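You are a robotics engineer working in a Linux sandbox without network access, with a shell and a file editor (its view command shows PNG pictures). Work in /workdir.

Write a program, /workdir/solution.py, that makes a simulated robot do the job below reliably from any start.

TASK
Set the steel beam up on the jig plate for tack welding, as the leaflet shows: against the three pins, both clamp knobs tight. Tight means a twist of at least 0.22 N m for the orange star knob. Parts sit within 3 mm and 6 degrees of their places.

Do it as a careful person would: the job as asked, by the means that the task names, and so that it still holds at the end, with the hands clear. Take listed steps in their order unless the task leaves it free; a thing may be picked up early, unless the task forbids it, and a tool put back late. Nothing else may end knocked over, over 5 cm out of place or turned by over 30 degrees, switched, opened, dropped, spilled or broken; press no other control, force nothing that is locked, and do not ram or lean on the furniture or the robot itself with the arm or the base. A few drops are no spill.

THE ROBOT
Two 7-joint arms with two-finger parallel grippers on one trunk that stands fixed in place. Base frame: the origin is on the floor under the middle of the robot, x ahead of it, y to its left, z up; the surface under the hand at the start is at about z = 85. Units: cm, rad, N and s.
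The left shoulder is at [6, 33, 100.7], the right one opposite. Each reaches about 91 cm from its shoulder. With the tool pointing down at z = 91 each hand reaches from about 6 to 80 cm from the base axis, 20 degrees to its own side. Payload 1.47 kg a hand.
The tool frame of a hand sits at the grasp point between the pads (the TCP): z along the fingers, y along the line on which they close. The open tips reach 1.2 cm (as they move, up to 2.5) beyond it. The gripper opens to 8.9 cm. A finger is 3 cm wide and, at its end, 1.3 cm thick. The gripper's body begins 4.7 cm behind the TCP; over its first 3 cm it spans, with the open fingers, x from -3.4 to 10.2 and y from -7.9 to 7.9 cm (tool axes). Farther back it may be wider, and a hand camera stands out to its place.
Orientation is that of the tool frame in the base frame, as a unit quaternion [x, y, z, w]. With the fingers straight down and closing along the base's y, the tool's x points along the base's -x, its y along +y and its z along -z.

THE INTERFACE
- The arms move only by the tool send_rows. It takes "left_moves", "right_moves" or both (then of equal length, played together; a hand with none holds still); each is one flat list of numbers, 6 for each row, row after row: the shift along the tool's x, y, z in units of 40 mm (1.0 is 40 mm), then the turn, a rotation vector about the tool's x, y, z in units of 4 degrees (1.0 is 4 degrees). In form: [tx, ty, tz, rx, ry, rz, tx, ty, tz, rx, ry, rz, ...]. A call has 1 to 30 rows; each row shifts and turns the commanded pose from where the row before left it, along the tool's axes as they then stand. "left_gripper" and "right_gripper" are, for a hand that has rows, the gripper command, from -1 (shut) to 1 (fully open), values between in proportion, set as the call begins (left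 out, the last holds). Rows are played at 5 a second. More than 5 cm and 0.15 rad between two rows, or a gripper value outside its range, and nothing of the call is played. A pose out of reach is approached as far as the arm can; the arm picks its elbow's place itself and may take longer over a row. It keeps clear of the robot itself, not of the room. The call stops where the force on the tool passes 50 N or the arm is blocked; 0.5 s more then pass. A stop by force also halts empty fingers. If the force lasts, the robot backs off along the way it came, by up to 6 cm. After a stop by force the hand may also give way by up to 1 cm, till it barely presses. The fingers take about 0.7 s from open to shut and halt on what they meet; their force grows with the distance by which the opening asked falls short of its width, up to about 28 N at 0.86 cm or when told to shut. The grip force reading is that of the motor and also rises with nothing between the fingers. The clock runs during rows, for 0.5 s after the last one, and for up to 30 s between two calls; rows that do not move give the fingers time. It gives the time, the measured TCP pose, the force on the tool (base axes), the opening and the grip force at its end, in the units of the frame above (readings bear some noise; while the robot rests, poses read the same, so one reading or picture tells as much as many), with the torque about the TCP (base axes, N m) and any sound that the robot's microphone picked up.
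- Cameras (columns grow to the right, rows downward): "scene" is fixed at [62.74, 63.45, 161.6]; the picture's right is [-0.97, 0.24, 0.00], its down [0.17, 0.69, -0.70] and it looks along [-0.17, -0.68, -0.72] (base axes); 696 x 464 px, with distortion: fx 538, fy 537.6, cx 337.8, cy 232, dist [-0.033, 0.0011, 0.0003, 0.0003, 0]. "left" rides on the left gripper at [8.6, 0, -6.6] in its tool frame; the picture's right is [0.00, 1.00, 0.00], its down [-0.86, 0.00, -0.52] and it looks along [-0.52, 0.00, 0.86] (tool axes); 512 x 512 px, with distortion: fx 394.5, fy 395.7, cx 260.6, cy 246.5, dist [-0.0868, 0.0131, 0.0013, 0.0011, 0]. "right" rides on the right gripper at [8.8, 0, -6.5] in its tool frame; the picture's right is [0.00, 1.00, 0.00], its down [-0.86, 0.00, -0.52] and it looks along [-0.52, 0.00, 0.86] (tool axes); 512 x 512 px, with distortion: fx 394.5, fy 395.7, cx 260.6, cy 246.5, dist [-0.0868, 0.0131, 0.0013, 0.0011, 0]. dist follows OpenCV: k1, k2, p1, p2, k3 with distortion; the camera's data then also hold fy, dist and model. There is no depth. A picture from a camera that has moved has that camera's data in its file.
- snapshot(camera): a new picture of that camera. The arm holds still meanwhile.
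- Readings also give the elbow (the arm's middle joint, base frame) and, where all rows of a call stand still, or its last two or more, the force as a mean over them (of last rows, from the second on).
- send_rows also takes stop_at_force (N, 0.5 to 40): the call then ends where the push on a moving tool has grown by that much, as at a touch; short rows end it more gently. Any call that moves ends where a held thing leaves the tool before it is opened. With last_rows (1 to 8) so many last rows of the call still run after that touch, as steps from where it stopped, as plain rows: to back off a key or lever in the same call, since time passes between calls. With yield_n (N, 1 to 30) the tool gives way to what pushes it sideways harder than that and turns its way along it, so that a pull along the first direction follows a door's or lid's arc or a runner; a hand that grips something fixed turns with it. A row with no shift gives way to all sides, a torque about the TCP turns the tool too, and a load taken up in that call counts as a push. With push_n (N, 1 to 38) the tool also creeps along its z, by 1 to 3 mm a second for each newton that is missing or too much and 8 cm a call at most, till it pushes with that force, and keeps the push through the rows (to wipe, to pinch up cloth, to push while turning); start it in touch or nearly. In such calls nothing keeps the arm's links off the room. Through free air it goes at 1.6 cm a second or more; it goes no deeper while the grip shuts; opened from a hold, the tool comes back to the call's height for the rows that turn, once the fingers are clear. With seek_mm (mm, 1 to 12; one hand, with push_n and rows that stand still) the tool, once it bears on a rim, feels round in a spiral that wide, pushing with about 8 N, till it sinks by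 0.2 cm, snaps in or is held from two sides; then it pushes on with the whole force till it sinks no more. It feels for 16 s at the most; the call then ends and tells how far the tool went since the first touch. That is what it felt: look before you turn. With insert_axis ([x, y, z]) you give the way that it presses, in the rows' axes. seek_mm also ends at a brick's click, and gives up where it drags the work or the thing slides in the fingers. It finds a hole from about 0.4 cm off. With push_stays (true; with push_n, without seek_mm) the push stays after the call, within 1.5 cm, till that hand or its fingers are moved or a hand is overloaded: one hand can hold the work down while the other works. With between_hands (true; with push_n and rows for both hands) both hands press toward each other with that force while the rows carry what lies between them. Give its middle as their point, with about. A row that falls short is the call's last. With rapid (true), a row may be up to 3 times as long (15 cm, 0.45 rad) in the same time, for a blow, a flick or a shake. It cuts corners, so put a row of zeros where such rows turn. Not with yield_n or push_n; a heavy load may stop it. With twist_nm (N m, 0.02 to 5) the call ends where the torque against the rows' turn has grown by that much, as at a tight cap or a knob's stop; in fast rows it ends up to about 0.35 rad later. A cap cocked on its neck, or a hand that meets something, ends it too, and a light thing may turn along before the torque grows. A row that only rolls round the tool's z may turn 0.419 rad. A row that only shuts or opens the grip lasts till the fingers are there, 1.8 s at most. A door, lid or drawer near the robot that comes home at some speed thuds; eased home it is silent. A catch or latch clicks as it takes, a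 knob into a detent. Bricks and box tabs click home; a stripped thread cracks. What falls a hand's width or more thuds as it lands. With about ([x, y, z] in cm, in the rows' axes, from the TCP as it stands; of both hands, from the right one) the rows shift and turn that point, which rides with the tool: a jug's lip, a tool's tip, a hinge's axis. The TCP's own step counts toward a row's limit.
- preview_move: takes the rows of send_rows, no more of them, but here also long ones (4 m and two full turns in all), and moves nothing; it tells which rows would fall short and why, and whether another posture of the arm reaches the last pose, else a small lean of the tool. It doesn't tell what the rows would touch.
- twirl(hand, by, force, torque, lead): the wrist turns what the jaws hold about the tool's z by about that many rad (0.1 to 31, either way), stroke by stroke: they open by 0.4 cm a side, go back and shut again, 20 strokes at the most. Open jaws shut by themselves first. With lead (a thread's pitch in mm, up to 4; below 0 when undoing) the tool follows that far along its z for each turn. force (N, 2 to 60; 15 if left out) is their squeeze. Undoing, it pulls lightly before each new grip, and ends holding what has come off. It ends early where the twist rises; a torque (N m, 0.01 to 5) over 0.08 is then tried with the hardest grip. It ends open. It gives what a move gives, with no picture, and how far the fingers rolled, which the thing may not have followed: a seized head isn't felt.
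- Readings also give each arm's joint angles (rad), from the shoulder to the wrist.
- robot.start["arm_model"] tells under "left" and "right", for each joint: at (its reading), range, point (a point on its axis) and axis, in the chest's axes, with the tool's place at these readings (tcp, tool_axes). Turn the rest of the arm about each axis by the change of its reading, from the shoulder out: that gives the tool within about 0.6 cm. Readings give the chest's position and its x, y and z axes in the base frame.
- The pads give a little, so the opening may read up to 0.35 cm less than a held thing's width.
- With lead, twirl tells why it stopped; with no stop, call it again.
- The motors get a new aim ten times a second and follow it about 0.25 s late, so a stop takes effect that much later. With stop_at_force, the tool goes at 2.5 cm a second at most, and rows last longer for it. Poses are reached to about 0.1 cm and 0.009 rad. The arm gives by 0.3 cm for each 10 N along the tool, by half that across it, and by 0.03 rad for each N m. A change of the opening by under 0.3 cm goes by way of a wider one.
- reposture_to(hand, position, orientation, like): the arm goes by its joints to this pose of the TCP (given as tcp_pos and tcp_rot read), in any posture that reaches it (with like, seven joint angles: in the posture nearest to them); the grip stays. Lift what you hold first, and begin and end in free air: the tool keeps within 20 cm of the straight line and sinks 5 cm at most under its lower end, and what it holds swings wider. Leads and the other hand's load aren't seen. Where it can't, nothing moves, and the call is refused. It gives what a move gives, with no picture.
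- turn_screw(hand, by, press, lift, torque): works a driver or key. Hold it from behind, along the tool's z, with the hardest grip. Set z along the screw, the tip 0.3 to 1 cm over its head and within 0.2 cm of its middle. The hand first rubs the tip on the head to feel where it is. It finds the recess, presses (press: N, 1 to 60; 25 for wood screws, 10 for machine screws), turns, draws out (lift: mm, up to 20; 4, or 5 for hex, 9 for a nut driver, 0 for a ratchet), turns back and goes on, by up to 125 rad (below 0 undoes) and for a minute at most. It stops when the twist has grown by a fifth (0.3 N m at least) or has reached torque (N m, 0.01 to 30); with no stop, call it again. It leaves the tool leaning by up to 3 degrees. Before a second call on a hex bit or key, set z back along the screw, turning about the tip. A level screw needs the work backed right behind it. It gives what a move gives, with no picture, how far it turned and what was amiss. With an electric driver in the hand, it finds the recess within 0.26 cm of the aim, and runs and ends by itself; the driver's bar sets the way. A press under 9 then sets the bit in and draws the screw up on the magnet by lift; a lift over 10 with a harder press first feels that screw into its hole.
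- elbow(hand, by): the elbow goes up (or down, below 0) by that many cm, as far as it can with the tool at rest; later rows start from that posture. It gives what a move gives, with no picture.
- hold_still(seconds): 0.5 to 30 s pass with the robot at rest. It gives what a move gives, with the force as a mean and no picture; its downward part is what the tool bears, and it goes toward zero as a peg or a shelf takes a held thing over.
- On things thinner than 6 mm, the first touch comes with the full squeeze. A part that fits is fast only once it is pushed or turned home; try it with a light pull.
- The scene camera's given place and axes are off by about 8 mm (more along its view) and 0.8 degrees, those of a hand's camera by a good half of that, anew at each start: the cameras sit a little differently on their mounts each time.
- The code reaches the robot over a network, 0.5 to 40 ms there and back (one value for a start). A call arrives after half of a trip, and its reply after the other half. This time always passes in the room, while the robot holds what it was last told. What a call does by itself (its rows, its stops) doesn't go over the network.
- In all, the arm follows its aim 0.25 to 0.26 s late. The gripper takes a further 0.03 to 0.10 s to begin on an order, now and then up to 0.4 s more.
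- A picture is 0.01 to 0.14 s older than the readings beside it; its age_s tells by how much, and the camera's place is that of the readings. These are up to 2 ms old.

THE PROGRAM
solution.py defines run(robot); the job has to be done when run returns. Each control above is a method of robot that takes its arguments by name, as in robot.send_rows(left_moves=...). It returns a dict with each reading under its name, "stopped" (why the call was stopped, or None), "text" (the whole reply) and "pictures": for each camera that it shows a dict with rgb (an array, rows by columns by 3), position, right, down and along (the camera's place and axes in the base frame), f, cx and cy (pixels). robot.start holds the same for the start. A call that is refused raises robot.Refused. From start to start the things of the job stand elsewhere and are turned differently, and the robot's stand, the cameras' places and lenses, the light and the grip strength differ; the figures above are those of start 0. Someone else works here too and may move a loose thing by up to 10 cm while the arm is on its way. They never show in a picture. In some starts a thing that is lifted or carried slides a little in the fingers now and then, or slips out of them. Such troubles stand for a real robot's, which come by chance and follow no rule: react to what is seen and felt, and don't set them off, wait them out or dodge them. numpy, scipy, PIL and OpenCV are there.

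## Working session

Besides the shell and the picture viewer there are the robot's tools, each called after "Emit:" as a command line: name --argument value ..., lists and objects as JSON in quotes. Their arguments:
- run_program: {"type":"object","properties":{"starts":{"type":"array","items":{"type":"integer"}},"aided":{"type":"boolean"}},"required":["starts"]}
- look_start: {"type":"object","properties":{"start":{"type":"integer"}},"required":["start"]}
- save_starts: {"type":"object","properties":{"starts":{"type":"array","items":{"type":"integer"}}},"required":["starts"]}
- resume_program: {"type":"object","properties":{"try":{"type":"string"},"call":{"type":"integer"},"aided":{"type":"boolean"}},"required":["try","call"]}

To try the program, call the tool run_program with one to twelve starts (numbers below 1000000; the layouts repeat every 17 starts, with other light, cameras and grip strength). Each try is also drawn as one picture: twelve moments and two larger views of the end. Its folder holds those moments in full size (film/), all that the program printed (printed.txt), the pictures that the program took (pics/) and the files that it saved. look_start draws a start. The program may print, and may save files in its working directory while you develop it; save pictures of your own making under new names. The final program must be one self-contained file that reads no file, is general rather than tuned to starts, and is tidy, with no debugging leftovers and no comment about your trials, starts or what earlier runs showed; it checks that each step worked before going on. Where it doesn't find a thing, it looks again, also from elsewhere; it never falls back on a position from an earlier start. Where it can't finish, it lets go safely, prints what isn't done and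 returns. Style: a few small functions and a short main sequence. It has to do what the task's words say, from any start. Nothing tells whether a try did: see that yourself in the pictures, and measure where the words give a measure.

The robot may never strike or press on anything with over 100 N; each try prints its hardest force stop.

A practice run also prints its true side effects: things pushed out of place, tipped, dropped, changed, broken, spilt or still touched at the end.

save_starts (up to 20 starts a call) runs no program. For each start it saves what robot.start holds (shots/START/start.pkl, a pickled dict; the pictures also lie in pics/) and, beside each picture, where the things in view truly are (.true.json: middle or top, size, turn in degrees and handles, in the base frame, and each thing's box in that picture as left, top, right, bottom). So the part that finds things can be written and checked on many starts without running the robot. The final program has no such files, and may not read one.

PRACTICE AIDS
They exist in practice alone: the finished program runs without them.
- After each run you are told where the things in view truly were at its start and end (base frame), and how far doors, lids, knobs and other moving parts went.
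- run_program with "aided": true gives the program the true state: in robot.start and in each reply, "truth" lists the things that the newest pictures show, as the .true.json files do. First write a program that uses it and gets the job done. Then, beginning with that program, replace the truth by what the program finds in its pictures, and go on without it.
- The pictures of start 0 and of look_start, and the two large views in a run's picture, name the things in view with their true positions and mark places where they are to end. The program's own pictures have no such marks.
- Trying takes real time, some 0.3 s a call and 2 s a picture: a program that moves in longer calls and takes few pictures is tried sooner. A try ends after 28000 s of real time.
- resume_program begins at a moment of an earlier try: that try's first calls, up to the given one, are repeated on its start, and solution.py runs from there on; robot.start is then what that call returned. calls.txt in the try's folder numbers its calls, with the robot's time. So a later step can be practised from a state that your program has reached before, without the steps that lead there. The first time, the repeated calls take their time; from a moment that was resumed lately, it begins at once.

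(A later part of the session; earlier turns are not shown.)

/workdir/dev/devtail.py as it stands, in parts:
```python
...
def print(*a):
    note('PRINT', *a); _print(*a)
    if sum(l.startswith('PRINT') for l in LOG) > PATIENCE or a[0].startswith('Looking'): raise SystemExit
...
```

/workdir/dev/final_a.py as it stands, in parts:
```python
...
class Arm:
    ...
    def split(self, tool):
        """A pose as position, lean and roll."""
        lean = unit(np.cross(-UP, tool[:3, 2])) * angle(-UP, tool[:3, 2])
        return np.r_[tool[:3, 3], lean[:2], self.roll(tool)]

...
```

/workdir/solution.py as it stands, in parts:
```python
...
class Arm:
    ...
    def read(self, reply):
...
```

Emit:
run_program --starts '[206,207,208,209,210,211]'

```text
start 206: the program ran to its end; ended at 986 s after 363 calls; force stops 0; side effects: none; picture: runs/030_start206/film.png
truly, at the start (base frame, cm): jig plate middle [77.8, 21.2, 87.8], turned -135.0 degrees; black locating pin middle [55.9, 15.6, 87.8], turned -135.0 degrees; black locating pin middle [51.9, 11.6, 87.8], turned -135.0 degrees; black locating pin middle [47.9, 7.6, 87.8], turned -135.0 degrees; wide flange middle [66.5, -4.9, 88.2], turned -135.0 degrees; notched web middle [61.7, -0.1, 88.2], turned -135.0 degrees; blued gusset middle [56.6, -14.1, 87.6], turned -45.0 degrees; blued gusset middle [53.0, -17.7, 87.6], turned -45.0 degrees; narrow flange middle [58.2, 3.3, 88.2], turned -135.0 degrees; silver heel post middle [59.7, 11.7, 87.7], turned -135.0 degrees; gold clamp strap middle [48.5, -6.0, 88.2], turned -135.0 degrees; silver heel post middle [55.8, 7.7, 87.7], turned -135.0 degrees; gold clamp strap middle [44.9, -9.6, 88.2], turned -135.0 degrees; orange star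 knob middle [44.5, 4.1, 88.3], turned -135.0 degrees; orange star knob middle [38.2, -2.5, 88.3], turned -135.0 degrees; jig parts board middle [54.8, -1.8, 86.7], turned -135.0 degrees
truly, at the end (base frame, cm): jig plate middle [73.8, 25.0, 87.8], turned -132.0 degrees; black locating pin middle [82.7, 23.6, 87.7], turned -76.0 degrees; black locating pin middle [76.0, 16.3, 87.7], turned -121.0 degrees; black locating pin middle [82.4, 30.7, 87.7], turned -118.0 degrees; wide flange middle [76.4, 22.7, 87.2], turned -132.0 degrees; notched web middle [76.4, 22.7, 89.7], turned -132.0 degrees; blued gusset middle [81.4, 28.2, 89.7], turned -42.0 degrees; blued gusset middle [71.4, 17.3, 89.7], turned -43.0 degrees; narrow flange middle [76.4, 22.7, 92.2], turned -132.0 degrees; silver heel post middle [71.6, 33.7, 87.6], turned -118.0 degrees; gold clamp strap middle [74.6, 30.9, 88.7], turned -133.0 degrees; silver heel post middle [64.9, 26.4, 87.6], turned -119.0 degrees; gold clamp strap middle [67.9, 23.7, 88.7], turned -132.0 degrees; orange star knob middle [75.3, 30.4, 91.2], turned 85.0 degrees; orange star knob middle [68.5, 23.0, 91.2], turned 72.0 degrees
truly, parts that move: teaching monitor turns from -8 (shut) to 3 (open) degrees: 0 at the start, 0 to 0 on the way, 0 at the end
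Trying again: the gusset slipped from the fingers.
Trying again: the clamp strap slipped from the fingers.
The beam is set up against the pins and both knobs are tight.

start 207: the program ran to its end; ended at 826 s after 303 calls; force stops 0; side effects: none; picture: runs/030_start207/film.png
truly, at the start (base frame, cm): jig plate middle [73.7, 21.3, 87.8], turned -113.0 degrees; black locating pin middle [48.8, 15.6, 87.8], turned -135.0 degrees; black locating pin middle [44.8, 11.6, 87.8], turned -135.0 degrees; black locating pin middle [40.9, 7.6, 87.8], turned -135.0 degrees; wide flange middle [59.4, -4.9, 88.2], turned -135.0 degrees; notched web middle [54.6, -0.1, 88.2], turned -135.0 degrees; blued gusset middle [49.5, -14.1, 87.6], turned -45.0 degrees; blued gusset middle [46.0, -17.7, 87.6], turned -45.0 degrees; narrow flange middle [51.1, 3.3, 88.2], turned -135.0 degrees; silver heel post middle [52.7, 11.7, 87.7], turned -135.0 degrees; gold clamp strap middle [41.4, -6.0, 88.2], turned -135.0 degrees; silver heel post middle [48.7, 7.7, 87.7], turned -135.0 degrees; gold clamp strap middle [37.9, -9.6, 88.2], turned -135.0 degrees; orange star knob middle [35.9, 2.3, 88.3], turned -135.0 degrees; orange star knob middle [31.1, -2.5, 88.3], turned -135.0 degrees; jig parts board middle [47.7, -1.8, 86.7], turned -135.0 degrees
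truly, at the end (base frame, cm): jig plate middle [72.5, 23.1, 87.8], turned -120.0 degrees; black locating pin middle [81.5, 23.7, 87.7], turned -62.0 degrees; black locating pin middle [76.5, 15.0, 87.7], turned -122.0 degrees; black locating pin middle [79.6, 30.6, 87.7], turned -106.0 degrees; wide flange middle [75.5, 21.5, 87.2], turned -120.0 degrees; notched web middle [75.5, 21.5, 89.7], turned -120.0 degrees; blued gusset middle [79.2, 27.9, 89.7], turned -30.0 degrees; blued gusset middle [71.8, 15.0, 89.7], turned -29.0 degrees; narrow flange middle [75.6, 21.5, 92.2], turned -120.0 degrees; silver heel post middle [68.4, 31.2, 87.6], turned -105.0 degrees; gold clamp strap middle [71.9, 29.1, 88.7], turned -120.0 degrees; silver heel post middle [63.5, 22.5, 87.6], turned -120.0 degrees; gold clamp strap middle [67.0, 20.4, 88.7], turned -120.0 degrees; orange star knob middle [72.8, 28.7, 91.2], turned 89.0 degrees; orange star knob middle [67.8, 20.0, 91.2], turned 72.0 degrees
truly, parts that move: teaching monitor turns from -8 (shut) to 3 (open) degrees: 0 at the start, 0 to 0 on the way, 0 at the end
The beam is set up against the pins and both knobs are tight.

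start 208: the program ran to its end; ended at 1135 s after 430 calls; force stops 0; side effects: none; picture: runs/030_start208/film.png
truly, at the start (base frame, cm): jig plate middle [74.2, 3.5, 87.8], turned -135.0 degrees; black locating pin middle [52.3, -2.1, 87.8], turned -135.0 degrees; black locating pin middle [48.4, -6.1, 87.8], turned -135.0 degrees; black locating pin middle [44.4, -10.0, 87.8], turned -135.0 degrees; wide flange middle [62.9, -22.6, 88.2], turned -135.0 degrees; notched web middle [58.1, -17.8, 88.2], turned -135.0 degrees; blued gusset middle [53.0, -31.8, 87.6], turned -45.0 degrees; blued gusset middle [49.5, -35.3, 87.6], turned -45.0 degrees; narrow flange middle [54.7, -14.3, 88.2], turned -135.0 degrees; silver heel post middle [56.2, -6.0, 87.7], turned -135.0 degrees; gold clamp strap middle [44.9, -23.7, 88.2], turned -135.0 degrees; silver heel post middle [52.3, -10.0, 87.7], turned -135.0 degrees; gold clamp strap middle [41.4, -27.2, 88.2], turned -135.0 degrees; orange star knob middle [39.5, -15.4, 88.3], turned -135.0 degrees; orange star knob middle [34.7, -20.2, 88.3], turned -135.0 degrees; jig parts board middle [51.3, -19.4, 86.7], turned -135.0 degrees
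truly, at the end (base frame, cm): jig plate middle [69.6, 7.8, 87.8], turned -139.0 degrees; black locating pin middle [78.3, 5.4, 87.7], turned -64.0 degrees; black locating pin middle [70.8, -1.1, 87.7], turned -107.0 degrees; black locating pin middle [78.8, 12.5, 87.7], turned -94.0 degrees; wide flange middle [72.0, 5.3, 87.2], turned 41.0 degrees; notched web middle [72.0, 5.3, 89.7], turned -138.0 degrees; blued gusset middle [77.5, 10.2, 89.7], turned -49.0 degrees; blued gusset middle [66.4, 0.4, 89.7], turned -49.0 degrees; narrow flange middle [72.0, 5.3, 92.2], turned -139.0 degrees; silver heel post middle [68.5, 16.8, 87.6], turned -109.0 degrees; gold clamp strap middle [71.2, 13.8, 88.7], turned -139.0 degrees; silver heel post middle [61.0, 10.2, 87.6], turned -107.0 degrees; gold clamp strap middle [63.6, 7.2, 88.7], turned -139.0 degrees; orange star knob middle [71.8, 13.0, 91.2], turned 129.0 degrees; orange star knob middle [64.2, 6.4, 91.2], turned 71.0 degrees
truly, parts that move: teaching monitor turns from -8 (shut) to 3 (open) degrees: 0 at the start, 0 to 0 on the way, 0 at the end
Trying again: the wide flange cannot be set in as it is held.
The beam is set up against the pins and both knobs are tight.

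start 209: the program ran to its end; ended at 1317 s after 594 calls; force stops 0; side effects: none; picture: runs/030_start209/film.png
truly, at the start (base frame, cm): jig plate middle [78.0, 17.1, 87.8], turned 133.0 degrees; black locating pin middle [62.9, 8.5, 87.8], turned -135.0 degrees; black locating pin middle [59.0, 4.5, 87.8], turned -135.0 degrees; black locating pin middle [55.0, 0.6, 87.8], turned -135.0 degrees; wide flange middle [73.5, -12.0, 88.2], turned -135.0 degrees; notched web middle [68.7, -7.2, 88.2], turned -135.0 degrees; blued gusset middle [63.6, -21.2, 87.6], turned -45.0 degrees; blued gusset middle [60.1, -24.7, 87.6], turned -45.0 degrees; narrow flange middle [65.3, -3.7, 88.2], turned -135.0 degrees; silver heel post middle [66.8, 4.6, 87.7], turned -135.0 degrees; gold clamp strap middle [55.5, -13.1, 88.2], turned -135.0 degrees; silver heel post middle [62.9, 0.6, 87.7], turned -135.0 degrees; gold clamp strap middle [52.0, -16.6, 88.2], turned -135.0 degrees; orange star knob middle [50.1, -4.8, 88.3], turned -135.0 degrees; orange star knob middle [45.3, -9.6, 88.3], turned -135.0 degrees; jig parts board middle [61.9, -8.8, 86.7], turned -135.0 degrees
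truly, at the end (base frame, cm): jig plate middle [76.0, 16.1, 87.8], turned 135.0 degrees; black locating pin middle [74.2, 7.3, 87.7], turned 166.0 degrees; black locating pin middle [67.1, 14.4, 87.7], turned -124.0 degrees; black locating pin middle [81.3, 7.2, 87.7], turned -123.0 degrees; wide flange middle [73.6, 13.6, 87.2], turned 135.0 degrees; notched web middle [73.6, 13.6, 89.7], turned 135.0 degrees; blued gusset middle [78.8, 8.4, 89.7], turned 45.0 degrees; blued gusset middle [68.3, 18.8, 89.7], turned 45.0 degrees; narrow flange middle [73.5, 13.6, 92.2], turned 135.0 degrees; silver heel post middle [84.8, 17.8, 87.6], turned -120.0 degrees; gold clamp strap middle [82.0, 15.1, 88.7], turned 135.0 degrees; silver heel post middle [77.8, 24.9, 87.6], turned -104.0 degrees; gold clamp strap middle [75.0, 22.1, 88.7], turned 135.0 degrees; orange star knob middle [81.3, 14.3, 91.2], turned 133.0 degrees; orange star knob middle [74.2, 21.4, 91.2], turned 43.0 degrees
truly, parts that move: teaching monitor turns from -8 (shut) to 3 (open) degrees: 0 at the start, 0 to 0 on the way, 0 at the end
Trying again: the clamp strap slipped from the fingers.
The beam is set up against the pins and both knobs are tight.

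start 210: the program ran to its end; ended at 942 s after 337 calls; force stops 0; side effects: none; picture: runs/030_start210/film.png
truly, at the start (base frame, cm): jig plate middle [73.9, 14.1, 87.8], turned 59.0 degrees; black locating pin middle [52.3, 5.0, 87.8], turned -135.0 degrees; black locating pin middle [48.4, 1.0, 87.8], turned -135.0 degrees; black locating pin middle [44.4, -3.0, 87.8], turned -135.0 degrees; wide flange middle [62.9, -15.5, 88.2], turned -135.0 degrees; notched web middle [58.1, -10.7, 88.2], turned -135.0 degrees; blued gusset middle [53.0, -24.7, 87.6], turned -45.0 degrees; blued gusset middle [49.5, -28.3, 87.6], turned -45.0 degrees; narrow flange middle [54.7, -7.3, 88.2], turned -135.0 degrees; silver heel post middle [56.2, 1.1, 87.7], turned -135.0 degrees; gold clamp strap middle [44.9, -16.6, 88.2], turned -135.0 degrees; silver heel post middle [52.3, -2.9, 87.7], turned -135.0 degrees; gold clamp strap middle [41.4, -20.2, 88.2], turned -135.0 degrees; orange star knob middle [39.7, -6.8, 88.3], turned 27.0 degrees; orange star knob middle [32.8, -14.1, 88.3], turned 172.0 degrees; jig parts board middle [51.3, -12.4, 86.7], turned -135.0 degrees
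truly, at the end (base frame, cm): jig plate middle [67.7, 16.7, 87.8], turned 53.0 degrees; black locating pin middle [58.7, 17.2, 87.7], turned -129.0 degrees; black locating pin middle [64.7, 25.2, 87.7], turned -116.0 degrees; black locating pin middle [59.6, 10.2, 87.7], turned -110.0 degrees; wide flange middle [64.9, 18.7, 87.2], turned -127.0 degrees; notched web middle [64.8, 18.7, 89.7], turned -127.0 degrees; blued gusset middle [60.4, 12.8, 89.7], turned -37.0 degrees; blued gusset middle [69.3, 24.6, 89.7], turned -37.0 degrees; narrow flange middle [64.8, 18.7, 92.2], turned -127.0 degrees; silver heel post middle [70.6, 8.1, 87.6], turned -129.0 degrees; gold clamp strap middle [67.5, 10.6, 88.7], turned 52.0 degrees; silver heel post middle [76.7, 16.1, 87.6], turned -96.0 degrees; gold clamp strap middle [73.5, 18.4, 88.7], turned 53.0 degrees; orange star knob middle [66.6, 11.2, 91.2], turned -176.0 degrees; orange star knob middle [72.7, 19.1, 91.2], turned 139.0 degrees
truly, parts that move: teaching monitor turns from -8 (shut) to 3 (open) degrees: 0 at the start, 0 to 0 on the way, 0 at the end
The beam is set up against the pins and both knobs are tight.

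start 211: the program ran to its end; ended at 1137 s after 405 calls; force stops 0; side effects: none; picture: runs/030_start211/film.png
truly, at the start (base frame, cm): jig plate middle [72.3, 33.9, 87.8], turned 39.0 degrees; black locating pin middle [52.3, 26.2, 87.8], turned -135.0 degrees; black locating pin middle [48.4, 22.2, 87.8], turned -135.0 degrees; black locating pin middle [44.4, 18.2, 87.8], turned -135.0 degrees; wide flange middle [62.9, 5.7, 88.2], turned -135.0 degrees; notched web middle [58.1, 10.5, 88.2], turned -135.0 degrees; blued gusset middle [53.0, -3.5, 87.6], turned -45.0 degrees; blued gusset middle [49.5, -7.1, 87.6], turned -45.0 degrees; narrow flange middle [54.7, 13.9, 88.2], turned -135.0 degrees; silver heel post middle [56.2, 22.3, 87.7], turned -135.0 degrees; gold clamp strap middle [44.9, 4.6, 88.2], turned -135.0 degrees; silver heel post middle [52.3, 18.3, 87.7], turned -135.0 degrees; gold clamp strap middle [39.4, 0.6, 87.8], turned 41.0 degrees; orange star knob middle [39.5, 12.9, 88.3], turned -135.0 degrees; orange star knob middle [34.6, 8.1, 88.3], turned -135.0 degrees; jig parts board middle [51.3, 8.8, 86.7], turned -135.0 degrees
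truly, at the end (base frame, cm): jig plate middle [68.7, 35.4, 87.8], turned 35.0 degrees; black locating pin middle [60.3, 38.7, 87.7], turned -112.0 degrees; black locating pin middle [68.5, 44.4, 87.7], turned -113.0 degrees; black locating pin middle [59.1, 31.7, 87.7], turned -112.0 degrees; wide flange middle [66.6, 38.2, 87.2], turned 35.0 degrees; notched web middle [66.6, 38.2, 89.7], turned -145.0 degrees; blued gusset middle [60.6, 34.0, 89.7], turned -55.0 degrees; blued gusset middle [72.7, 42.4, 89.7], turned -55.0 degrees; narrow flange middle [66.6, 38.2, 92.2], turned 35.0 degrees; silver heel post middle [68.9, 26.4, 87.6], turned -126.0 degrees; gold clamp strap middle [66.7, 29.7, 88.7], turned 35.0 degrees; silver heel post middle [77.1, 32.1, 87.6], turned -116.0 degrees; gold clamp strap middle [74.7, 35.4, 88.7], turned 35.0 degrees; orange star knob middle [66.1, 30.5, 91.2], turned 29.0 degrees; orange star knob middle [74.3, 36.2, 91.2], turned 138.0 degrees
truly, parts that move: teaching monitor turns from -8 (shut) to 3 (open) degrees: 0 at the start, 0 to 0 on the way, 0 at the end
Trying again: the gusset slipped from the fingers.
Trying again: the heel post slipped from the fingers.
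The beam is set up against the pins and both knobs are tight.
```

```bash
cd /workdir; ls runs/029_start200 runs/030_start206; head -c 1500 runs/029_start200/printed.txt; echo
```

```text
runs/029_start200:
calls.txt
film
film.png
pics
printed.txt
solution.py

runs/030_start206:
calls.txt
film
film.png
pics
printed.txt
solution.py
The beam is set up against the pins and both knobs are tight.
```

View /workdir/runs/030_start209/film.png

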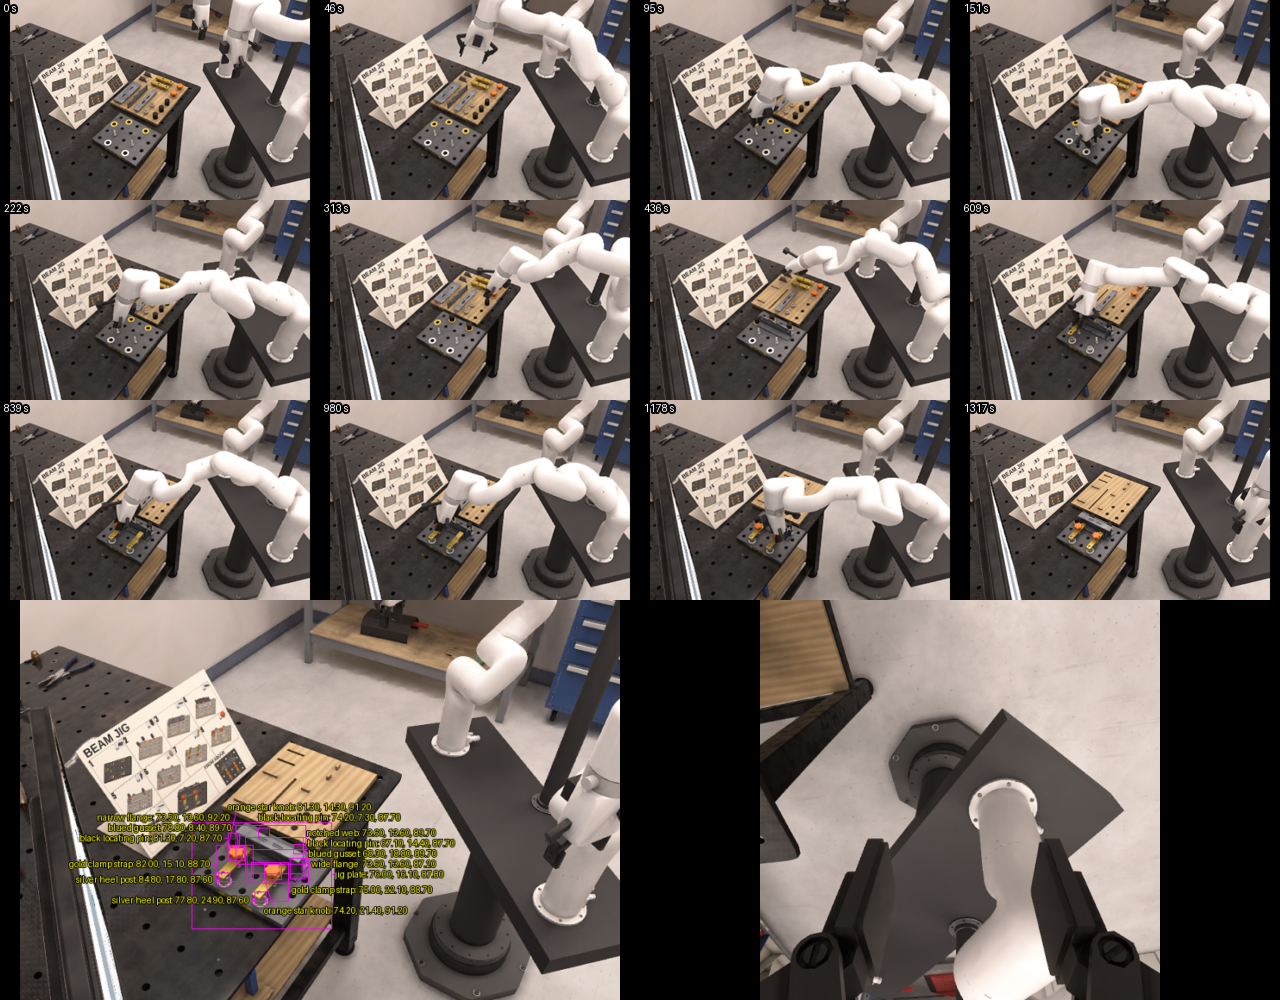

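```bash
cd /workdir/dev; cat > measure030.py <<'EOF'
import numpy as np
# order: plate, 3 pins, wide, web, 2 gussets, narrow, post, strap, post, strap, 2 knobs
D={
206:[(73.8,25.0,87.8,-132),(82.7,23.6,87.7,0),(76.0,16.3,87.7,0),(82.4,30.7,87.7,0),(76.4,22.7,87.2,-132),(76.4,22.7,89.7,-132),(81.4,28.2,89.7,-42),(71.4,17.3,89.7,-43),(76.4,22.7,92.2,-132),(71.6,33.7,87.6,0),(74.6,30.9,88.7,-133),(64.9,26.4,87.6,0),(67.9,23.7,88.7,-132),(75.3,30.4,91.2,0),(68.5,23.0,91.2,0)],
207:[(72.5,23.1,87.8,-120),(81.5,23.7,87.7,0),(76.5,15.0,87.7,0),(79.6,30.6,87.7,0),(75.5,21.5,87.2,-120),(75.5,21.5,89.7,-120),(79.2,27.9,89.7,-30),(71.8,15.0,89.7,-29),(75.6,21.5,92.2,-120),(68.4,31.2,87.6,0),(71.9,29.1,88.7,-120),(63.5,22.5,87.6,0),(67.0,20.4,88.7,-120),(72.8,28.7,91.2,0),(67.8,20.0,91.2,0)],
208:[(69.6,7.8,87.8,-139),(78.3,5.4,87.7,0),(70.8,-1.1,87.7,0),(78.8,12.5,87.7,0),(72.0,5.3,87.2,41),(72.0,5.3,89.7,-138),(77.5,10.2,89.7,-49),(66.4,0.4,89.7,-49),(72.0,5.3,92.2,-139),(68.5,16.8,87.6,0),(71.2,13.8,88.7,-139),(61.0,10.2,87.6,0),(63.6,7.2,88.7,-139),(71.8,13.0,91.2,0),(64.2,6.4,91.2,0)],
209:[(76.0,16.1,87.8,135),(74.2,7.3,87.7,0),(67.1,14.4,87.7,0),(81.3,7.2,87.7,0),(73.6,13.6,87.2,135),(73.6,13.6,89.7,135),(78.8,8.4,89.7,45),(68.3,18.8,89.7,45),(73.5,13.6,92.2,135),(84.8,17.8,87.6,0),(82.0,15.1,88.7,135),(77.8,24.9,87.6,0),(75.0,22.1,88.7,135),(81.3,14.3,91.2,0),(74.2,21.4,91.2,0)],
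210:[(67.7,16.7,87.8,53),(58.7,17.2,87.7,0),(64.7,25.2,87.7,0),(59.6,10.2,87.7,0),(64.9,18.7,87.2,-127),(64.8,18.7,89.7,-127),(60.4,12.8,89.7,-37),(69.3,24.6,89.7,-37),(64.8,18.7,92.2,-127),(70.6,8.1,87.6,0),(67.5,10.6,88.7,52),(76.7,16.1,87.6,0),(73.5,18.4,88.7,53),(66.6,11.2,91.2,0),(72.7,19.1,91.2,0)],
211:[(68.7,35.4,87.8,35),(60.3,38.7,87.7,0),(68.5,44.4,87.7,0),(59.1,31.7,87.7,0),(66.6,38.2,87.2,35),(66.6,38.2,89.7,-145),(60.6,34.0,89.7,-55),(72.7,42.4,89.7,-55),(66.6,38.2,92.2,35),(68.9,26.4,87.6,0),(66.7,29.7,88.7,35),(77.1,32.1,87.6,0),(74.7,35.4,88.7,35),(66.1,30.5,91.2,0),(74.3,36.2,91.2,0)],
}
names='pin pin pin wide web gusset gusset narrow post strap post strap knob knob'.split()
G={'pin':[(-5,7.5,87.7),(5,7.5,87.7),(-10,2.5,87.7)],'wide':[(-.09,3.47,87.2)],'web':[(-.09,3.47,89.7)],'narrow':[(-.09,3.47,92.2)],
'gusset':[(7.26,3.47,89.7),(-7.44,3.47,89.7)],'post':[(5,-7.5,87.6),(-5,-7.5,87.6)],'strap':[(5,-3.47,88.7),(-5,-3.47,88.7)],'knob':[(5,-2.5,91.2),(-5,-2.5,91.2)]}
Y={'wide':(0,180),'web':(0,180),'narrow':(0,180),'gusset':(90,180),'strap':(0,360)}
for s,d in D.items():
    p=d[0];a=np.radians(p[3]);R=np.array([[np.cos(a),np.sin(a)],[-np.sin(a),np.cos(a)]])
    w=[];wy=[]
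    for n,q in zip(names,d[1:]):
        l=np.r_[R@(np.array(q[:2])-p[:2]),q[2]]
        e=min(np.linalg.norm(l-g) for g in G[n]);w.append((e*10,n))
        if n in Y:
            o,m=Y[n];wy.append((abs((q[3]-p[3]-o+m/2)%m-m/2),n))
    print(s,'worst mm %.1f %s'%max(w),' worst deg %.0f %s'%max(wy))
EOF
python measure030.py
```

```text
206 worst mm 1.4 strap  worst deg 1 strap
207 worst mm 1.2 strap  worst deg 1 gusset
208 worst mm 1.4 strap  worst deg 1 web
209 worst mm 1.1 gusset  worst deg 0 wide
210 worst mm 2.1 strap  worst deg 1 strap
211 worst mm 1.1 strap  worst deg 0 wide
```

View /workdir/runs/030_start210/film.png

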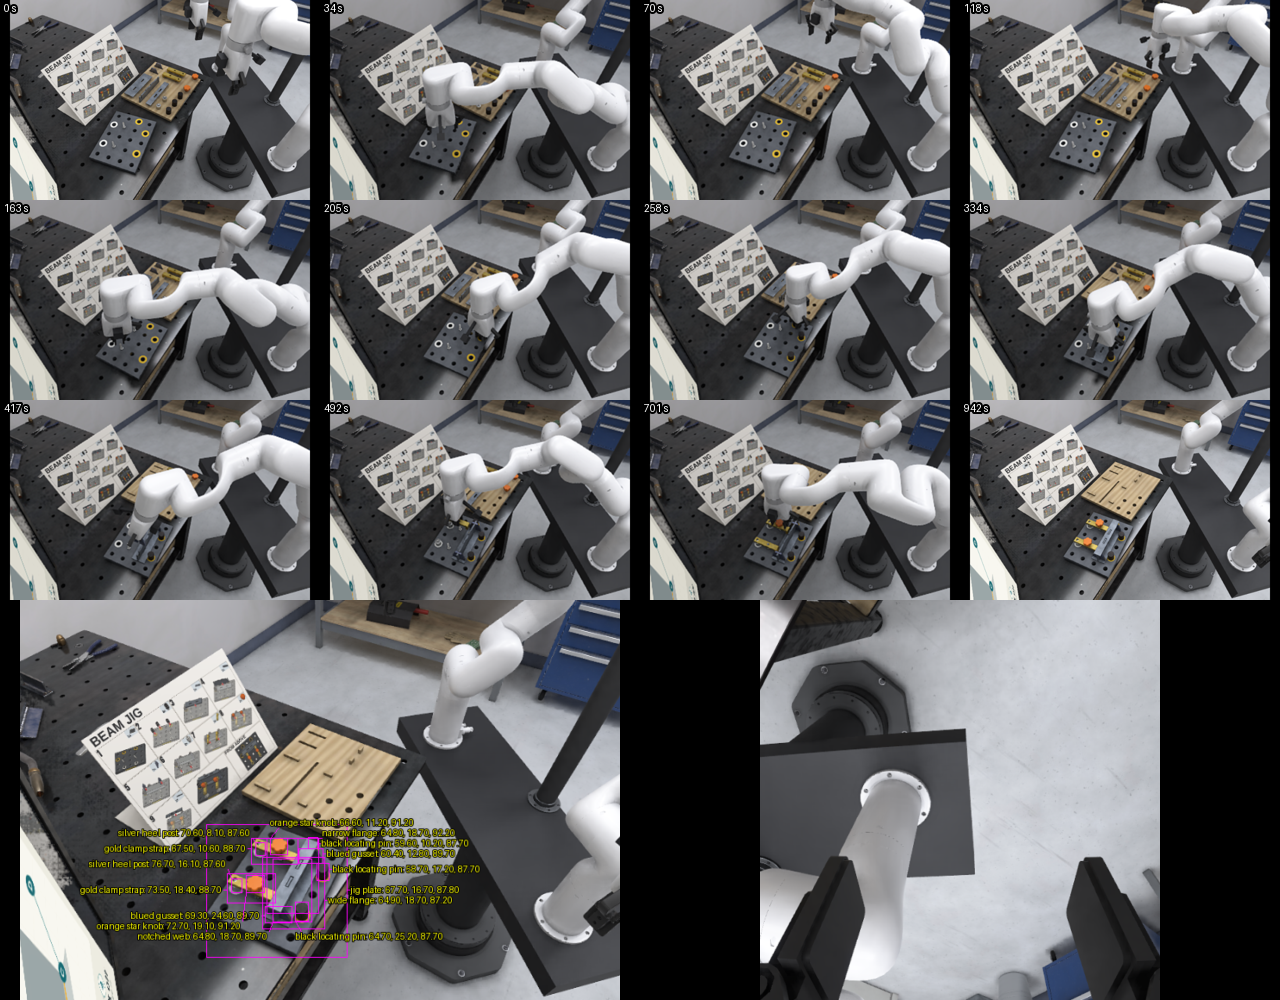

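Emit:
run_program --starts '[212,213,214,215,216,217]'

```text
start 212: the program ran to its end; ended at 1018 s after 366 calls; force stops 0; side effects: none; picture: runs/031_start212/film.png
truly, at the start (base frame, cm): jig plate middle [77.8, 14.2, 87.8], turned -135.0 degrees; black locating pin middle [55.9, 8.5, 87.8], turned -135.0 degrees; black locating pin middle [51.9, 4.5, 87.8], turned -135.0 degrees; black locating pin middle [47.9, 0.6, 87.8], turned -135.0 degrees; wide flange middle [66.5, -12.0, 88.2], turned -135.0 degrees; notched web middle [61.7, -7.2, 88.2], turned -135.0 degrees; blued gusset middle [56.6, -21.2, 87.6], turned -45.0 degrees; blued gusset middle [53.0, -24.7, 87.6], turned -45.0 degrees; narrow flange middle [58.2, -3.7, 88.2], turned -135.0 degrees; silver heel post middle [59.7, 4.6, 87.7], turned -135.0 degrees; gold clamp strap middle [48.5, -13.1, 88.2], turned -135.0 degrees; silver heel post middle [55.8, 0.6, 87.7], turned -135.0 degrees; gold clamp strap middle [44.9, -16.6, 88.2], turned -135.0 degrees; orange star knob middle [43.0, -4.8, 88.3], turned -135.0 degrees; orange star knob middle [37.3, -8.4, 88.3], turned -129.0 degrees; jig parts board middle [54.8, -8.8, 86.7], turned -135.0 degrees
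truly, at the end (base frame, cm): jig plate middle [72.1, 16.2, 87.8], turned -132.0 degrees; black locating pin middle [81.1, 14.9, 87.7], turned 178.0 degrees; black locating pin middle [74.4, 7.5, 87.7], turned -138.0 degrees; black locating pin middle [80.7, 22.0, 87.7], turned -118.0 degrees; wide flange middle [74.8, 14.0, 87.2], turned -132.0 degrees; notched web middle [74.8, 14.0, 89.7], turned -132.0 degrees; blued gusset middle [79.7, 19.5, 89.7], turned -41.0 degrees; blued gusset middle [69.9, 8.4, 89.7], turned -41.0 degrees; narrow flange middle [74.8, 14.0, 92.2], turned -132.0 degrees; silver heel post middle [69.9, 24.9, 87.6], turned -118.0 degrees; gold clamp strap middle [73.0, 22.3, 88.7], turned -132.0 degrees; silver heel post middle [63.2, 17.5, 87.6], turned -118.0 degrees; gold clamp strap middle [66.3, 14.8, 88.7], turned -132.0 degrees; orange star knob middle [73.6, 21.6, 91.2], turned 74.0 degrees; orange star knob middle [66.9, 14.2, 91.2], turned 75.0 degrees
truly, parts that move: teaching monitor turns from -8 (shut) to 3 (open) degrees: 0 at the start, 0 to 0 on the way, 0 at the end
Trying again: the wide flange slipped from the fingers.
The beam is set up against the pins and both knobs are tight.

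start 213: the program ran to its end; ended at 919 s after 331 calls; force stops 0; side effects: none; picture: runs/031_start213/film.png
truly, at the start (base frame, cm): jig plate middle [74.8, 19.4, 87.8], turned 74.0 degrees; black locating pin middle [52.3, 12.0, 87.8], turned -135.0 degrees; black locating pin middle [48.4, 8.1, 87.8], turned -135.0 degrees; black locating pin middle [44.4, 4.1, 87.8], turned -135.0 degrees; wide flange middle [62.9, -8.5, 88.2], turned -135.0 degrees; notched web middle [58.1, -3.7, 88.2], turned -135.0 degrees; blued gusset middle [53.0, -17.7, 87.6], turned -45.0 degrees; blued gusset middle [49.5, -21.2, 87.6], turned -45.0 degrees; narrow flange middle [54.7, -0.2, 88.2], turned -135.0 degrees; silver heel post middle [56.2, 8.1, 87.7], turned -135.0 degrees; gold clamp strap middle [44.9, -9.6, 88.2], turned -135.0 degrees; silver heel post middle [52.3, 4.2, 87.7], turned -135.0 degrees; gold clamp strap middle [41.4, -13.1, 88.2], turned -135.0 degrees; orange star knob middle [40.9, 0.6, 88.3], turned 26.0 degrees; orange star knob middle [34.6, -6.1, 88.3], turned -135.0 degrees; jig parts board middle [51.3, -5.3, 86.7], turned -135.0 degrees
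truly, at the end (base frame, cm): jig plate middle [69.6, 22.9, 87.8], turned 63.0 degrees; black locating pin middle [60.6, 21.9, 87.7], turned -114.0 degrees; black locating pin middle [65.2, 30.8, 87.7], turned -106.0 degrees; black locating pin middle [62.8, 15.1, 87.7], turned -118.0 degrees; wide flange middle [66.5, 24.4, 87.2], turned -117.0 degrees; notched web middle [66.5, 24.4, 89.7], turned -117.0 degrees; blued gusset middle [63.1, 17.8, 89.7], turned -27.0 degrees; blued gusset middle [69.8, 31.0, 89.7], turned -27.0 degrees; narrow flange middle [66.5, 24.4, 92.2], turned -117.0 degrees; silver heel post middle [74.0, 15.0, 87.6], turned -117.0 degrees; gold clamp strap middle [70.4, 16.8, 88.7], turned 63.0 degrees; silver heel post middle [78.6, 23.9, 87.6], turned -102.0 degrees; gold clamp strap middle [75.0, 25.7, 88.7], turned 63.0 degrees; orange star knob middle [69.5, 17.3, 91.2], turned 177.0 degrees; orange star knob middle [74.1, 26.2, 91.2], turned 149.0 degrees
truly, parts that move: teaching monitor turns from -8 (shut) to 3 (open) degrees: 0 at the start, 0 to 0 on the way, 0 at the end
Trying again: the gusset slipped from the fingers.
The beam is set up against the pins and both knobs are tight.

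start 214: the program ran to its end; ended at 862 s after 321 calls; force stops 0; side effects: none; picture: runs/031_start214/film.png
truly, at the start (base frame, cm): jig plate middle [74.2, 17.7, 87.8], turned -135.0 degrees; black locating pin middle [52.3, 12.0, 87.8], turned -135.0 degrees; black locating pin middle [48.4, 8.1, 87.8], turned -135.0 degrees; black locating pin middle [44.4, 4.1, 87.8], turned -135.0 degrees; wide flange middle [62.9, -8.5, 88.2], turned -135.0 degrees; notched web middle [58.1, -3.7, 88.2], turned -135.0 degrees; blued gusset middle [53.0, -17.7, 87.6], turned -45.0 degrees; blued gusset middle [49.5, -21.2, 87.6], turned -45.0 degrees; narrow flange middle [54.7, -0.2, 88.2], turned -135.0 degrees; silver heel post middle [56.2, 8.1, 87.7], turned -135.0 degrees; gold clamp strap middle [44.9, -9.6, 88.2], turned -135.0 degrees; silver heel post middle [52.3, 4.2, 87.7], turned -135.0 degrees; gold clamp strap middle [41.4, -13.1, 88.2], turned -135.0 degrees; orange star knob middle [39.5, -1.3, 88.3], turned -135.0 degrees; orange star knob middle [32.8, -5.9, 88.3], turned -126.0 degrees; jig parts board middle [51.3, -5.3, 86.7], turned -135.0 degrees
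truly, at the end (base frame, cm): jig plate middle [72.6, 19.4, 87.8], turned -129.0 degrees; black locating pin middle [81.6, 18.5, 87.7], turned -85.0 degrees; black locating pin middle [75.3, 10.7, 87.7], turned -101.0 degrees; black locating pin middle [80.9, 25.5, 87.7], turned -99.0 degrees; wide flange middle [75.3, 17.2, 87.2], turned -129.0 degrees; notched web middle [75.4, 17.2, 89.7], turned -129.0 degrees; blued gusset middle [80.1, 23.0, 89.7], turned -39.0 degrees; blued gusset middle [70.7, 11.5, 89.7], turned -40.0 degrees; narrow flange middle [75.4, 17.2, 92.2], turned -129.0 degrees; silver heel post middle [70.0, 28.0, 87.6], turned -115.0 degrees; gold clamp strap middle [73.1, 25.3, 88.7], turned -130.0 degrees; silver heel post middle [63.6, 20.3, 87.6], turned -115.0 degrees; gold clamp strap middle [66.8, 17.7, 88.7], turned -129.0 degrees; orange star knob middle [73.8, 24.8, 91.2], turned 75.0 degrees; orange star knob middle [67.5, 17.1, 91.2], turned 78.0 degrees
truly, parts that move: teaching monitor turns from -8 (shut) to 3 (open) degrees: 0 at the start, 0 to 0 on the way, 0 at the end
The beam is set up against the pins and both knobs are tight.

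start 215: the program ran to its end; ended at 859 s after 311 calls; force stops 0; side effects: none; picture: runs/031_start215/film.png
truly, at the start (base frame, cm): jig plate middle [63.6, 14.2, 87.8], turned -46.0 degrees; black locating pin middle [45.3, 5.0, 87.8], turned -135.0 degrees; black locating pin middle [41.3, 1.0, 87.8], turned -135.0 degrees; black locating pin middle [37.3, -3.0, 87.8], turned -135.0 degrees; wide flange middle [55.9, -15.5, 88.2], turned -135.0 degrees; notched web middle [51.1, -10.7, 88.2], turned -135.0 degrees; blued gusset middle [46.0, -24.7, 87.6], turned -45.0 degrees; blued gusset middle [42.4, -28.3, 87.6], turned -45.0 degrees; narrow flange middle [47.6, -7.3, 88.2], turned -135.0 degrees; silver heel post middle [70.9, -2.7, 87.1], turned -51.0 degrees; gold clamp strap middle [37.9, -16.6, 88.2], turned -135.0 degrees; silver heel post middle [45.2, -2.9, 87.7], turned -135.0 degrees; gold clamp strap middle [34.3, -20.2, 88.2], turned -135.0 degrees; orange star knob middle [39.5, -7.3, 88.3], turned -151.0 degrees; orange star knob middle [29.4, -10.5, 88.3], turned 174.0 degrees; jig parts board middle [44.2, -12.4, 86.7], turned -135.0 degrees
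truly, at the end (base frame, cm): jig plate middle [63.6, 14.2, 87.8], turned -46.0 degrees; black locating pin middle [65.5, 23.0, 87.7], turned -103.0 degrees; black locating pin middle [72.5, 15.8, 87.7], turned -104.0 degrees; black locating pin middle [58.4, 23.2, 87.7], turned -92.0 degrees; wide flange middle [66.0, 16.7, 87.2], turned -46.0 degrees; notched web middle [66.0, 16.7, 89.7], turned -46.0 degrees; blued gusset middle [60.9, 22.1, 89.7], turned 43.0 degrees; blued gusset middle [71.1, 11.4, 89.7], turned 44.0 degrees; narrow flange middle [66.0, 16.7, 92.2], turned 133.0 degrees; silver heel post middle [61.6, 5.4, 87.6], turned -44.0 degrees; gold clamp strap middle [57.7, 15.4, 88.7], turned -47.0 degrees; silver heel post middle [54.7, 12.6, 87.6], turned -122.0 degrees; gold clamp strap middle [64.6, 8.1, 88.7], turned -46.0 degrees; orange star knob middle [58.3, 16.1, 91.2], turned 12.0 degrees; orange star knob middle [65.2, 8.9, 91.2], turned 9.0 degrees
truly, parts that move: teaching monitor turns from -8 (shut) to 3 (open) degrees: 0 at the start, 0 to 0 on the way, 0 at the end
The beam is set up against the pins and both knobs are tight.

start 216: the program ran to its end; ended at 866 s after 300 calls; force stops 0; side effects: none; picture: runs/031_start216/film.png
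truly, at the start (base frame, cm): jig plate middle [66.7, 26.4, 87.8], turned -137.0 degrees; black locating pin middle [48.8, 15.6, 87.8], turned -135.0 degrees; black locating pin middle [44.8, 11.6, 87.8], turned -135.0 degrees; black locating pin middle [40.9, 7.6, 87.8], turned -135.0 degrees; wide flange middle [59.4, -4.9, 88.2], turned -135.0 degrees; notched web middle [54.6, -0.1, 88.2], turned -135.0 degrees; blued gusset middle [49.5, -14.1, 87.6], turned -45.0 degrees; blued gusset middle [46.0, -17.7, 87.6], turned -45.0 degrees; narrow flange middle [51.1, 3.3, 88.2], turned -135.0 degrees; silver heel post middle [52.7, 11.7, 87.7], turned -135.0 degrees; gold clamp strap middle [41.4, -6.0, 88.2], turned -135.0 degrees; silver heel post middle [80.0, 14.5, 87.1], turned 130.0 degrees; gold clamp strap middle [37.9, -9.6, 88.2], turned -135.0 degrees; orange star knob middle [35.9, 2.3, 88.3], turned -135.0 degrees; orange star knob middle [30.3, -3.7, 88.3], turned -136.0 degrees; jig parts board middle [47.7, -1.8, 86.7], turned -135.0 degrees
truly, at the end (base frame, cm): jig plate middle [66.7, 26.4, 87.8], turned -137.0 degrees; black locating pin middle [75.5, 24.3, 87.7], turned -124.0 degrees; black locating pin middle [68.1, 17.5, 87.7], turned -126.0 degrees; black locating pin middle [75.7, 31.4, 87.7], turned -106.0 degrees; wide flange middle [69.1, 23.9, 87.2], turned -137.0 degrees; notched web middle [69.1, 23.9, 89.7], turned -137.0 degrees; blued gusset middle [74.6, 28.9, 89.7], turned -47.0 degrees; blued gusset middle [63.8, 18.9, 89.7], turned -47.0 degrees; narrow flange middle [69.1, 23.9, 92.2], turned -137.0 degrees; silver heel post middle [57.9, 28.5, 87.6], turned -121.0 degrees; gold clamp strap middle [68.0, 32.4,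 88.7], turned -138.0 degrees; silver heel post middle [65.2, 35.3, 87.6], turned 141.0 degrees; gold clamp strap middle [60.7, 25.6, 88.7], turned -137.0 degrees; orange star knob middle [68.6, 31.6, 91.2], turned 86.0 degrees; orange star knob middle [61.3, 24.8, 91.2], turned 89.0 degrees
truly, parts that move: teaching monitor turns from -8 (shut) to 3 (open) degrees: 0 at the start, 0 to 0 on the way, 0 at the end
The beam is set up against the pins and both knobs are tight.

start 217: the program ran to its end; ended at 870 s after 317 calls; force stops 0; side effects: none; picture: runs/031_start217/film.png
truly, at the start (base frame, cm): jig plate middle [66.5, 31.9, 87.8], turned 132.0 degrees; black locating pin middle [48.8, 22.6, 87.8], turned -135.0 degrees; black locating pin middle [44.8, 18.7, 87.8], turned -135.0 degrees; black locating pin middle [40.9, 14.7, 87.8], turned -135.0 degrees; wide flange middle [59.4, 2.1, 88.2], turned -135.0 degrees; notched web middle [54.6, 6.9, 88.2], turned -135.0 degrees; blued gusset middle [49.5, -7.1, 87.6], turned -45.0 degrees; blued gusset middle [46.0, -10.6, 87.6], turned -45.0 degrees; narrow flange middle [51.1, 10.4, 88.2], turned -135.0 degrees; silver heel post middle [69.7, 11.9, 87.1], turned -85.0 degrees; gold clamp strap middle [41.4, 1.0, 88.2], turned -135.0 degrees; silver heel post middle [64.1, 14.4, 87.1], turned 147.0 degrees; gold clamp strap middle [37.9, -2.5, 88.2], turned -135.0 degrees; orange star knob middle [35.9, 9.3, 88.3], turned -135.0 degrees; orange star knob middle [31.1, 4.5, 88.3], turned -135.0 degrees; jig parts board middle [47.7, 5.3, 86.7], turned -135.0 degrees
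truly, at the end (base frame, cm): jig plate middle [66.5, 31.9, 87.8], turned 132.0 degrees; black locating pin middle [64.4, 23.1, 87.7], turned -139.0 degrees; black locating pin middle [57.6, 30.5, 87.7], turned -126.0 degrees; black locating pin middle [71.5, 22.8, 87.7], turned -124.0 degrees; wide flange middle [64.0, 29.5, 87.2], turned 133.0 degrees; notched web middle [64.0, 29.4, 89.7], turned -48.0 degrees; blued gusset middle [69.0, 24.0, 89.7], turned 42.0 degrees; blued gusset middle [59.1, 34.9, 89.7], turned 43.0 degrees; narrow flange middle [64.1, 29.4, 92.2], turned 133.0 degrees; silver heel post middle [68.7, 40.6, 87.6], turned -57.0 degrees; gold clamp strap middle [72.5, 30.6, 88.7], turned 133.0 degrees; silver heel post middle [75.5, 33.3, 87.6], turned -140.0 degrees; gold clamp strap middle [65.8, 37.8, 88.7], turned 133.0 degrees; orange star knob middle [71.8, 29.9, 91.2], turned 144.0 degrees; orange star knob middle [65.0, 37.3, 91.2], turned 55.0 degrees
truly, parts that move: teaching monitor turns from -8 (shut) to 3 (open) degrees: 0 at the start, 0 to 0 on the way, 0 at the end
The beam is set up against the pins and both knobs are tight.
```

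```bash
cd /workdir/dev; python - <<'EOF'
src=open('measure030.py').read()
head,tail=src.split("names=",1)
D={
212:[(72.1,16.2,87.8,-132),(81.1,14.9,87.7,0),(74.4,7.5,87.7,0),(80.7,22.0,87.7,0),(74.8,14.0,87.2,-132),(74.8,14.0,89.7,-132),(79.7,19.5,89.7,-41),(69.9,8.4,89.7,-41),(74.8,14.0,92.2,-132),(69.9,24.9,87.6,0),(73.0,22.3,88.7,-132),(63.2,17.5,87.6,0),(66.3,14.8,88.7,-132),(73.6,21.6,91.2,0),(66.9,14.2,91.2,0)],
213:[(69.6,22.9,87.8,63),(60.6,21.9,87.7,0),(65.2,30.8,87.7,0),(62.8,15.1,87.7,0),(66.5,24.4,87.2,-117),(66.5,24.4,89.7,-117),(63.1,17.8,89.7,-27),(69.8,31.0,89.7,-27),(66.5,24.4,92.2,-117),(74.0,15.0,87.6,0),(70.4,16.8,88.7,63),(78.6,23.9,87.6,0),(75.0,25.7,88.7,63),(69.5,17.3,91.2,0),(74.1,26.2,91.2,0)],
214:[(72.6,19.4,87.8,-129),(81.6,18.5,87.7,0),(75.3,10.7,87.7,0),(80.9,25.5,87.7,0),(75.3,17.2,87.2,-129),(75.4,17.2,89.7,-129),(80.1,23.0,89.7,-39),(70.7,11.5,89.7,-40),(75.4,17.2,92.2,-129),(70.0,28.0,87.6,0),(73.1,25.3,88.7,-130),(63.6,20.3,87.6,0),(66.8,17.7,88.7,-129),(73.8,24.8,91.2,0),(67.5,17.1,91.2,0)],
215:[(63.6,14.2,87.8,-46),(65.5,23.0,87.7,0),(72.5,15.8,87.7,0),(58.4,23.2,87.7,0),(66.0,16.7,87.2,-46),(66.0,16.7,89.7,-46),(60.9,22.1,89.7,43),(71.1,11.4,89.7,44),(66.0,16.7,92.2,133),(61.6,5.4,87.6,0),(57.7,15.4,88.7,-47),(54.7,12.6,87.6,0),(64.6,8.1,88.7,-46),(58.3,16.1,91.2,0),(65.2,8.9,91.2,0)],
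216:[(66.7,26.4,87.8,-137),(75.5,24.3,87.7,0),(68.1,17.5,87.7,0),(75.7,31.4,87.7,0),(69.1,23.9,87.2,-137),(69.1,23.9,89.7,-137),(74.6,28.9,89.7,-47),(63.8,18.9,89.7,-47),(69.1,23.9,92.2,-137),(57.9,28.5,87.6,0),(68.0,32.4,88.7,-138),(65.2,35.3,87.6,0),(60.7,25.6,88.7,-137),(68.6,31.6,91.2,0),(61.3,24.8,91.2,0)],
217:[(66.5,31.9,87.8,132),(64.4,23.1,87.7,0),(57.6,30.5,87.7,0),(71.5,22.8,87.7,0),(64.0,29.5,87.2,133),(64.0,29.4,89.7,-48),(69.0,24.0,89.7,42),(59.1,34.9,89.7,43),(64.1,29.4,92.2,133),(68.7,40.6,87.6,0),(72.5,30.6,88.7,133),(75.5,33.3,87.6,0),(65.8,37.8,88.7,133),(71.8,29.9,91.2,0),(65.0,37.3,91.2,0)],
}
import numpy as np
exec("names="+tail)
S={206:(77.8,21.2,73.8,25.0),207:(73.7,21.3,72.5,23.1),208:(74.2,3.5,69.6,7.8),209:(78,17.1,76,16.1),210:(73.9,14.1,67.7,16.7),211:(72.3,33.9,68.7,35.4),212:(77.8,14.2,72.1,16.2),213:(74.8,19.4,69.6,22.9),214:(74.2,17.7,72.6,19.4)}
print({k:round(float(np.hypot(v[0]-v[2],v[1]-v[3])),1) for k,v in S.items()})
EOF
cd /workdir; md5sum solution.py; grep -H . runs/029_*/printed.txt runs/030_*/printed.txt runs/031_*/printed.txt | grep -v "both knobs are tight"; grep -n "0\.35\|TIGHT" solution.py | head
```

```text
212 worst mm 1.5 strap  worst deg 1 gusset
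213 worst mm 0.9 strap  worst deg 0 wide
214 worst mm 1.8 strap  worst deg 1 strap
215 worst mm 1.4 gusset  worst deg 1 strap
216 worst mm 1.0 gusset  worst deg 1 strap
217 worst mm 1.7 pin  worst deg 1 wide
{206: 5.5, 207: 2.2, 208: 6.3, 209: 2.2, 210: 6.7, 211: 3.9, 212: 6.0, 213: 6.3, 214: 2.3}
c9ae729fd88dde139bd0f87f55801c3c  solution.py
runs/029_start201/printed.txt:Trying again: the gusset slipped from the fingers.
runs/029_start205/printed.txt:Trying again: the gusset slipped from the fingers.
runs/029_start205/printed.txt:Trying again: the clamp strap slipped from the fingers.
runs/030_start206/printed.txt:Trying again: the gusset slipped from the fingers.
runs/030_start206/printed.txt:Trying again: the clamp strap slipped from the fingers.
runs/030_start208/printed.txt:Trying again: the wide flange cannot be set in as it is held.
runs/030_start209/printed.txt:Trying again: the clamp strap slipped from the fingers.
runs/030_start211/printed.txt:Trying again: the gusset slipped from the fingers.
runs/030_start211/printed.txt:Trying again: the heel post slipped from the fingers.
runs/031_start212/printed.txt:Trying again: the wide flange slipped from the fingers.
runs/031_start213/printed.txt:Trying again: the gusset slipped from the fingers.
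226:    half = [(0.35, 2.3), (0.35, 0), (2.7, 0), (2.7, 0.3), (1.3, 4.4)]
1741:TIGHT = 0.35  # N m
1844:                       twist_nm=TIGHT, push_n=6, insert_axis=(-start[2, :3]).tolist())
1864:        reply = arm.read(arm.robot.twirl(hand=arm.side, by=31, force=25, torque=TIGHT, lead=10 * LEAD))
```

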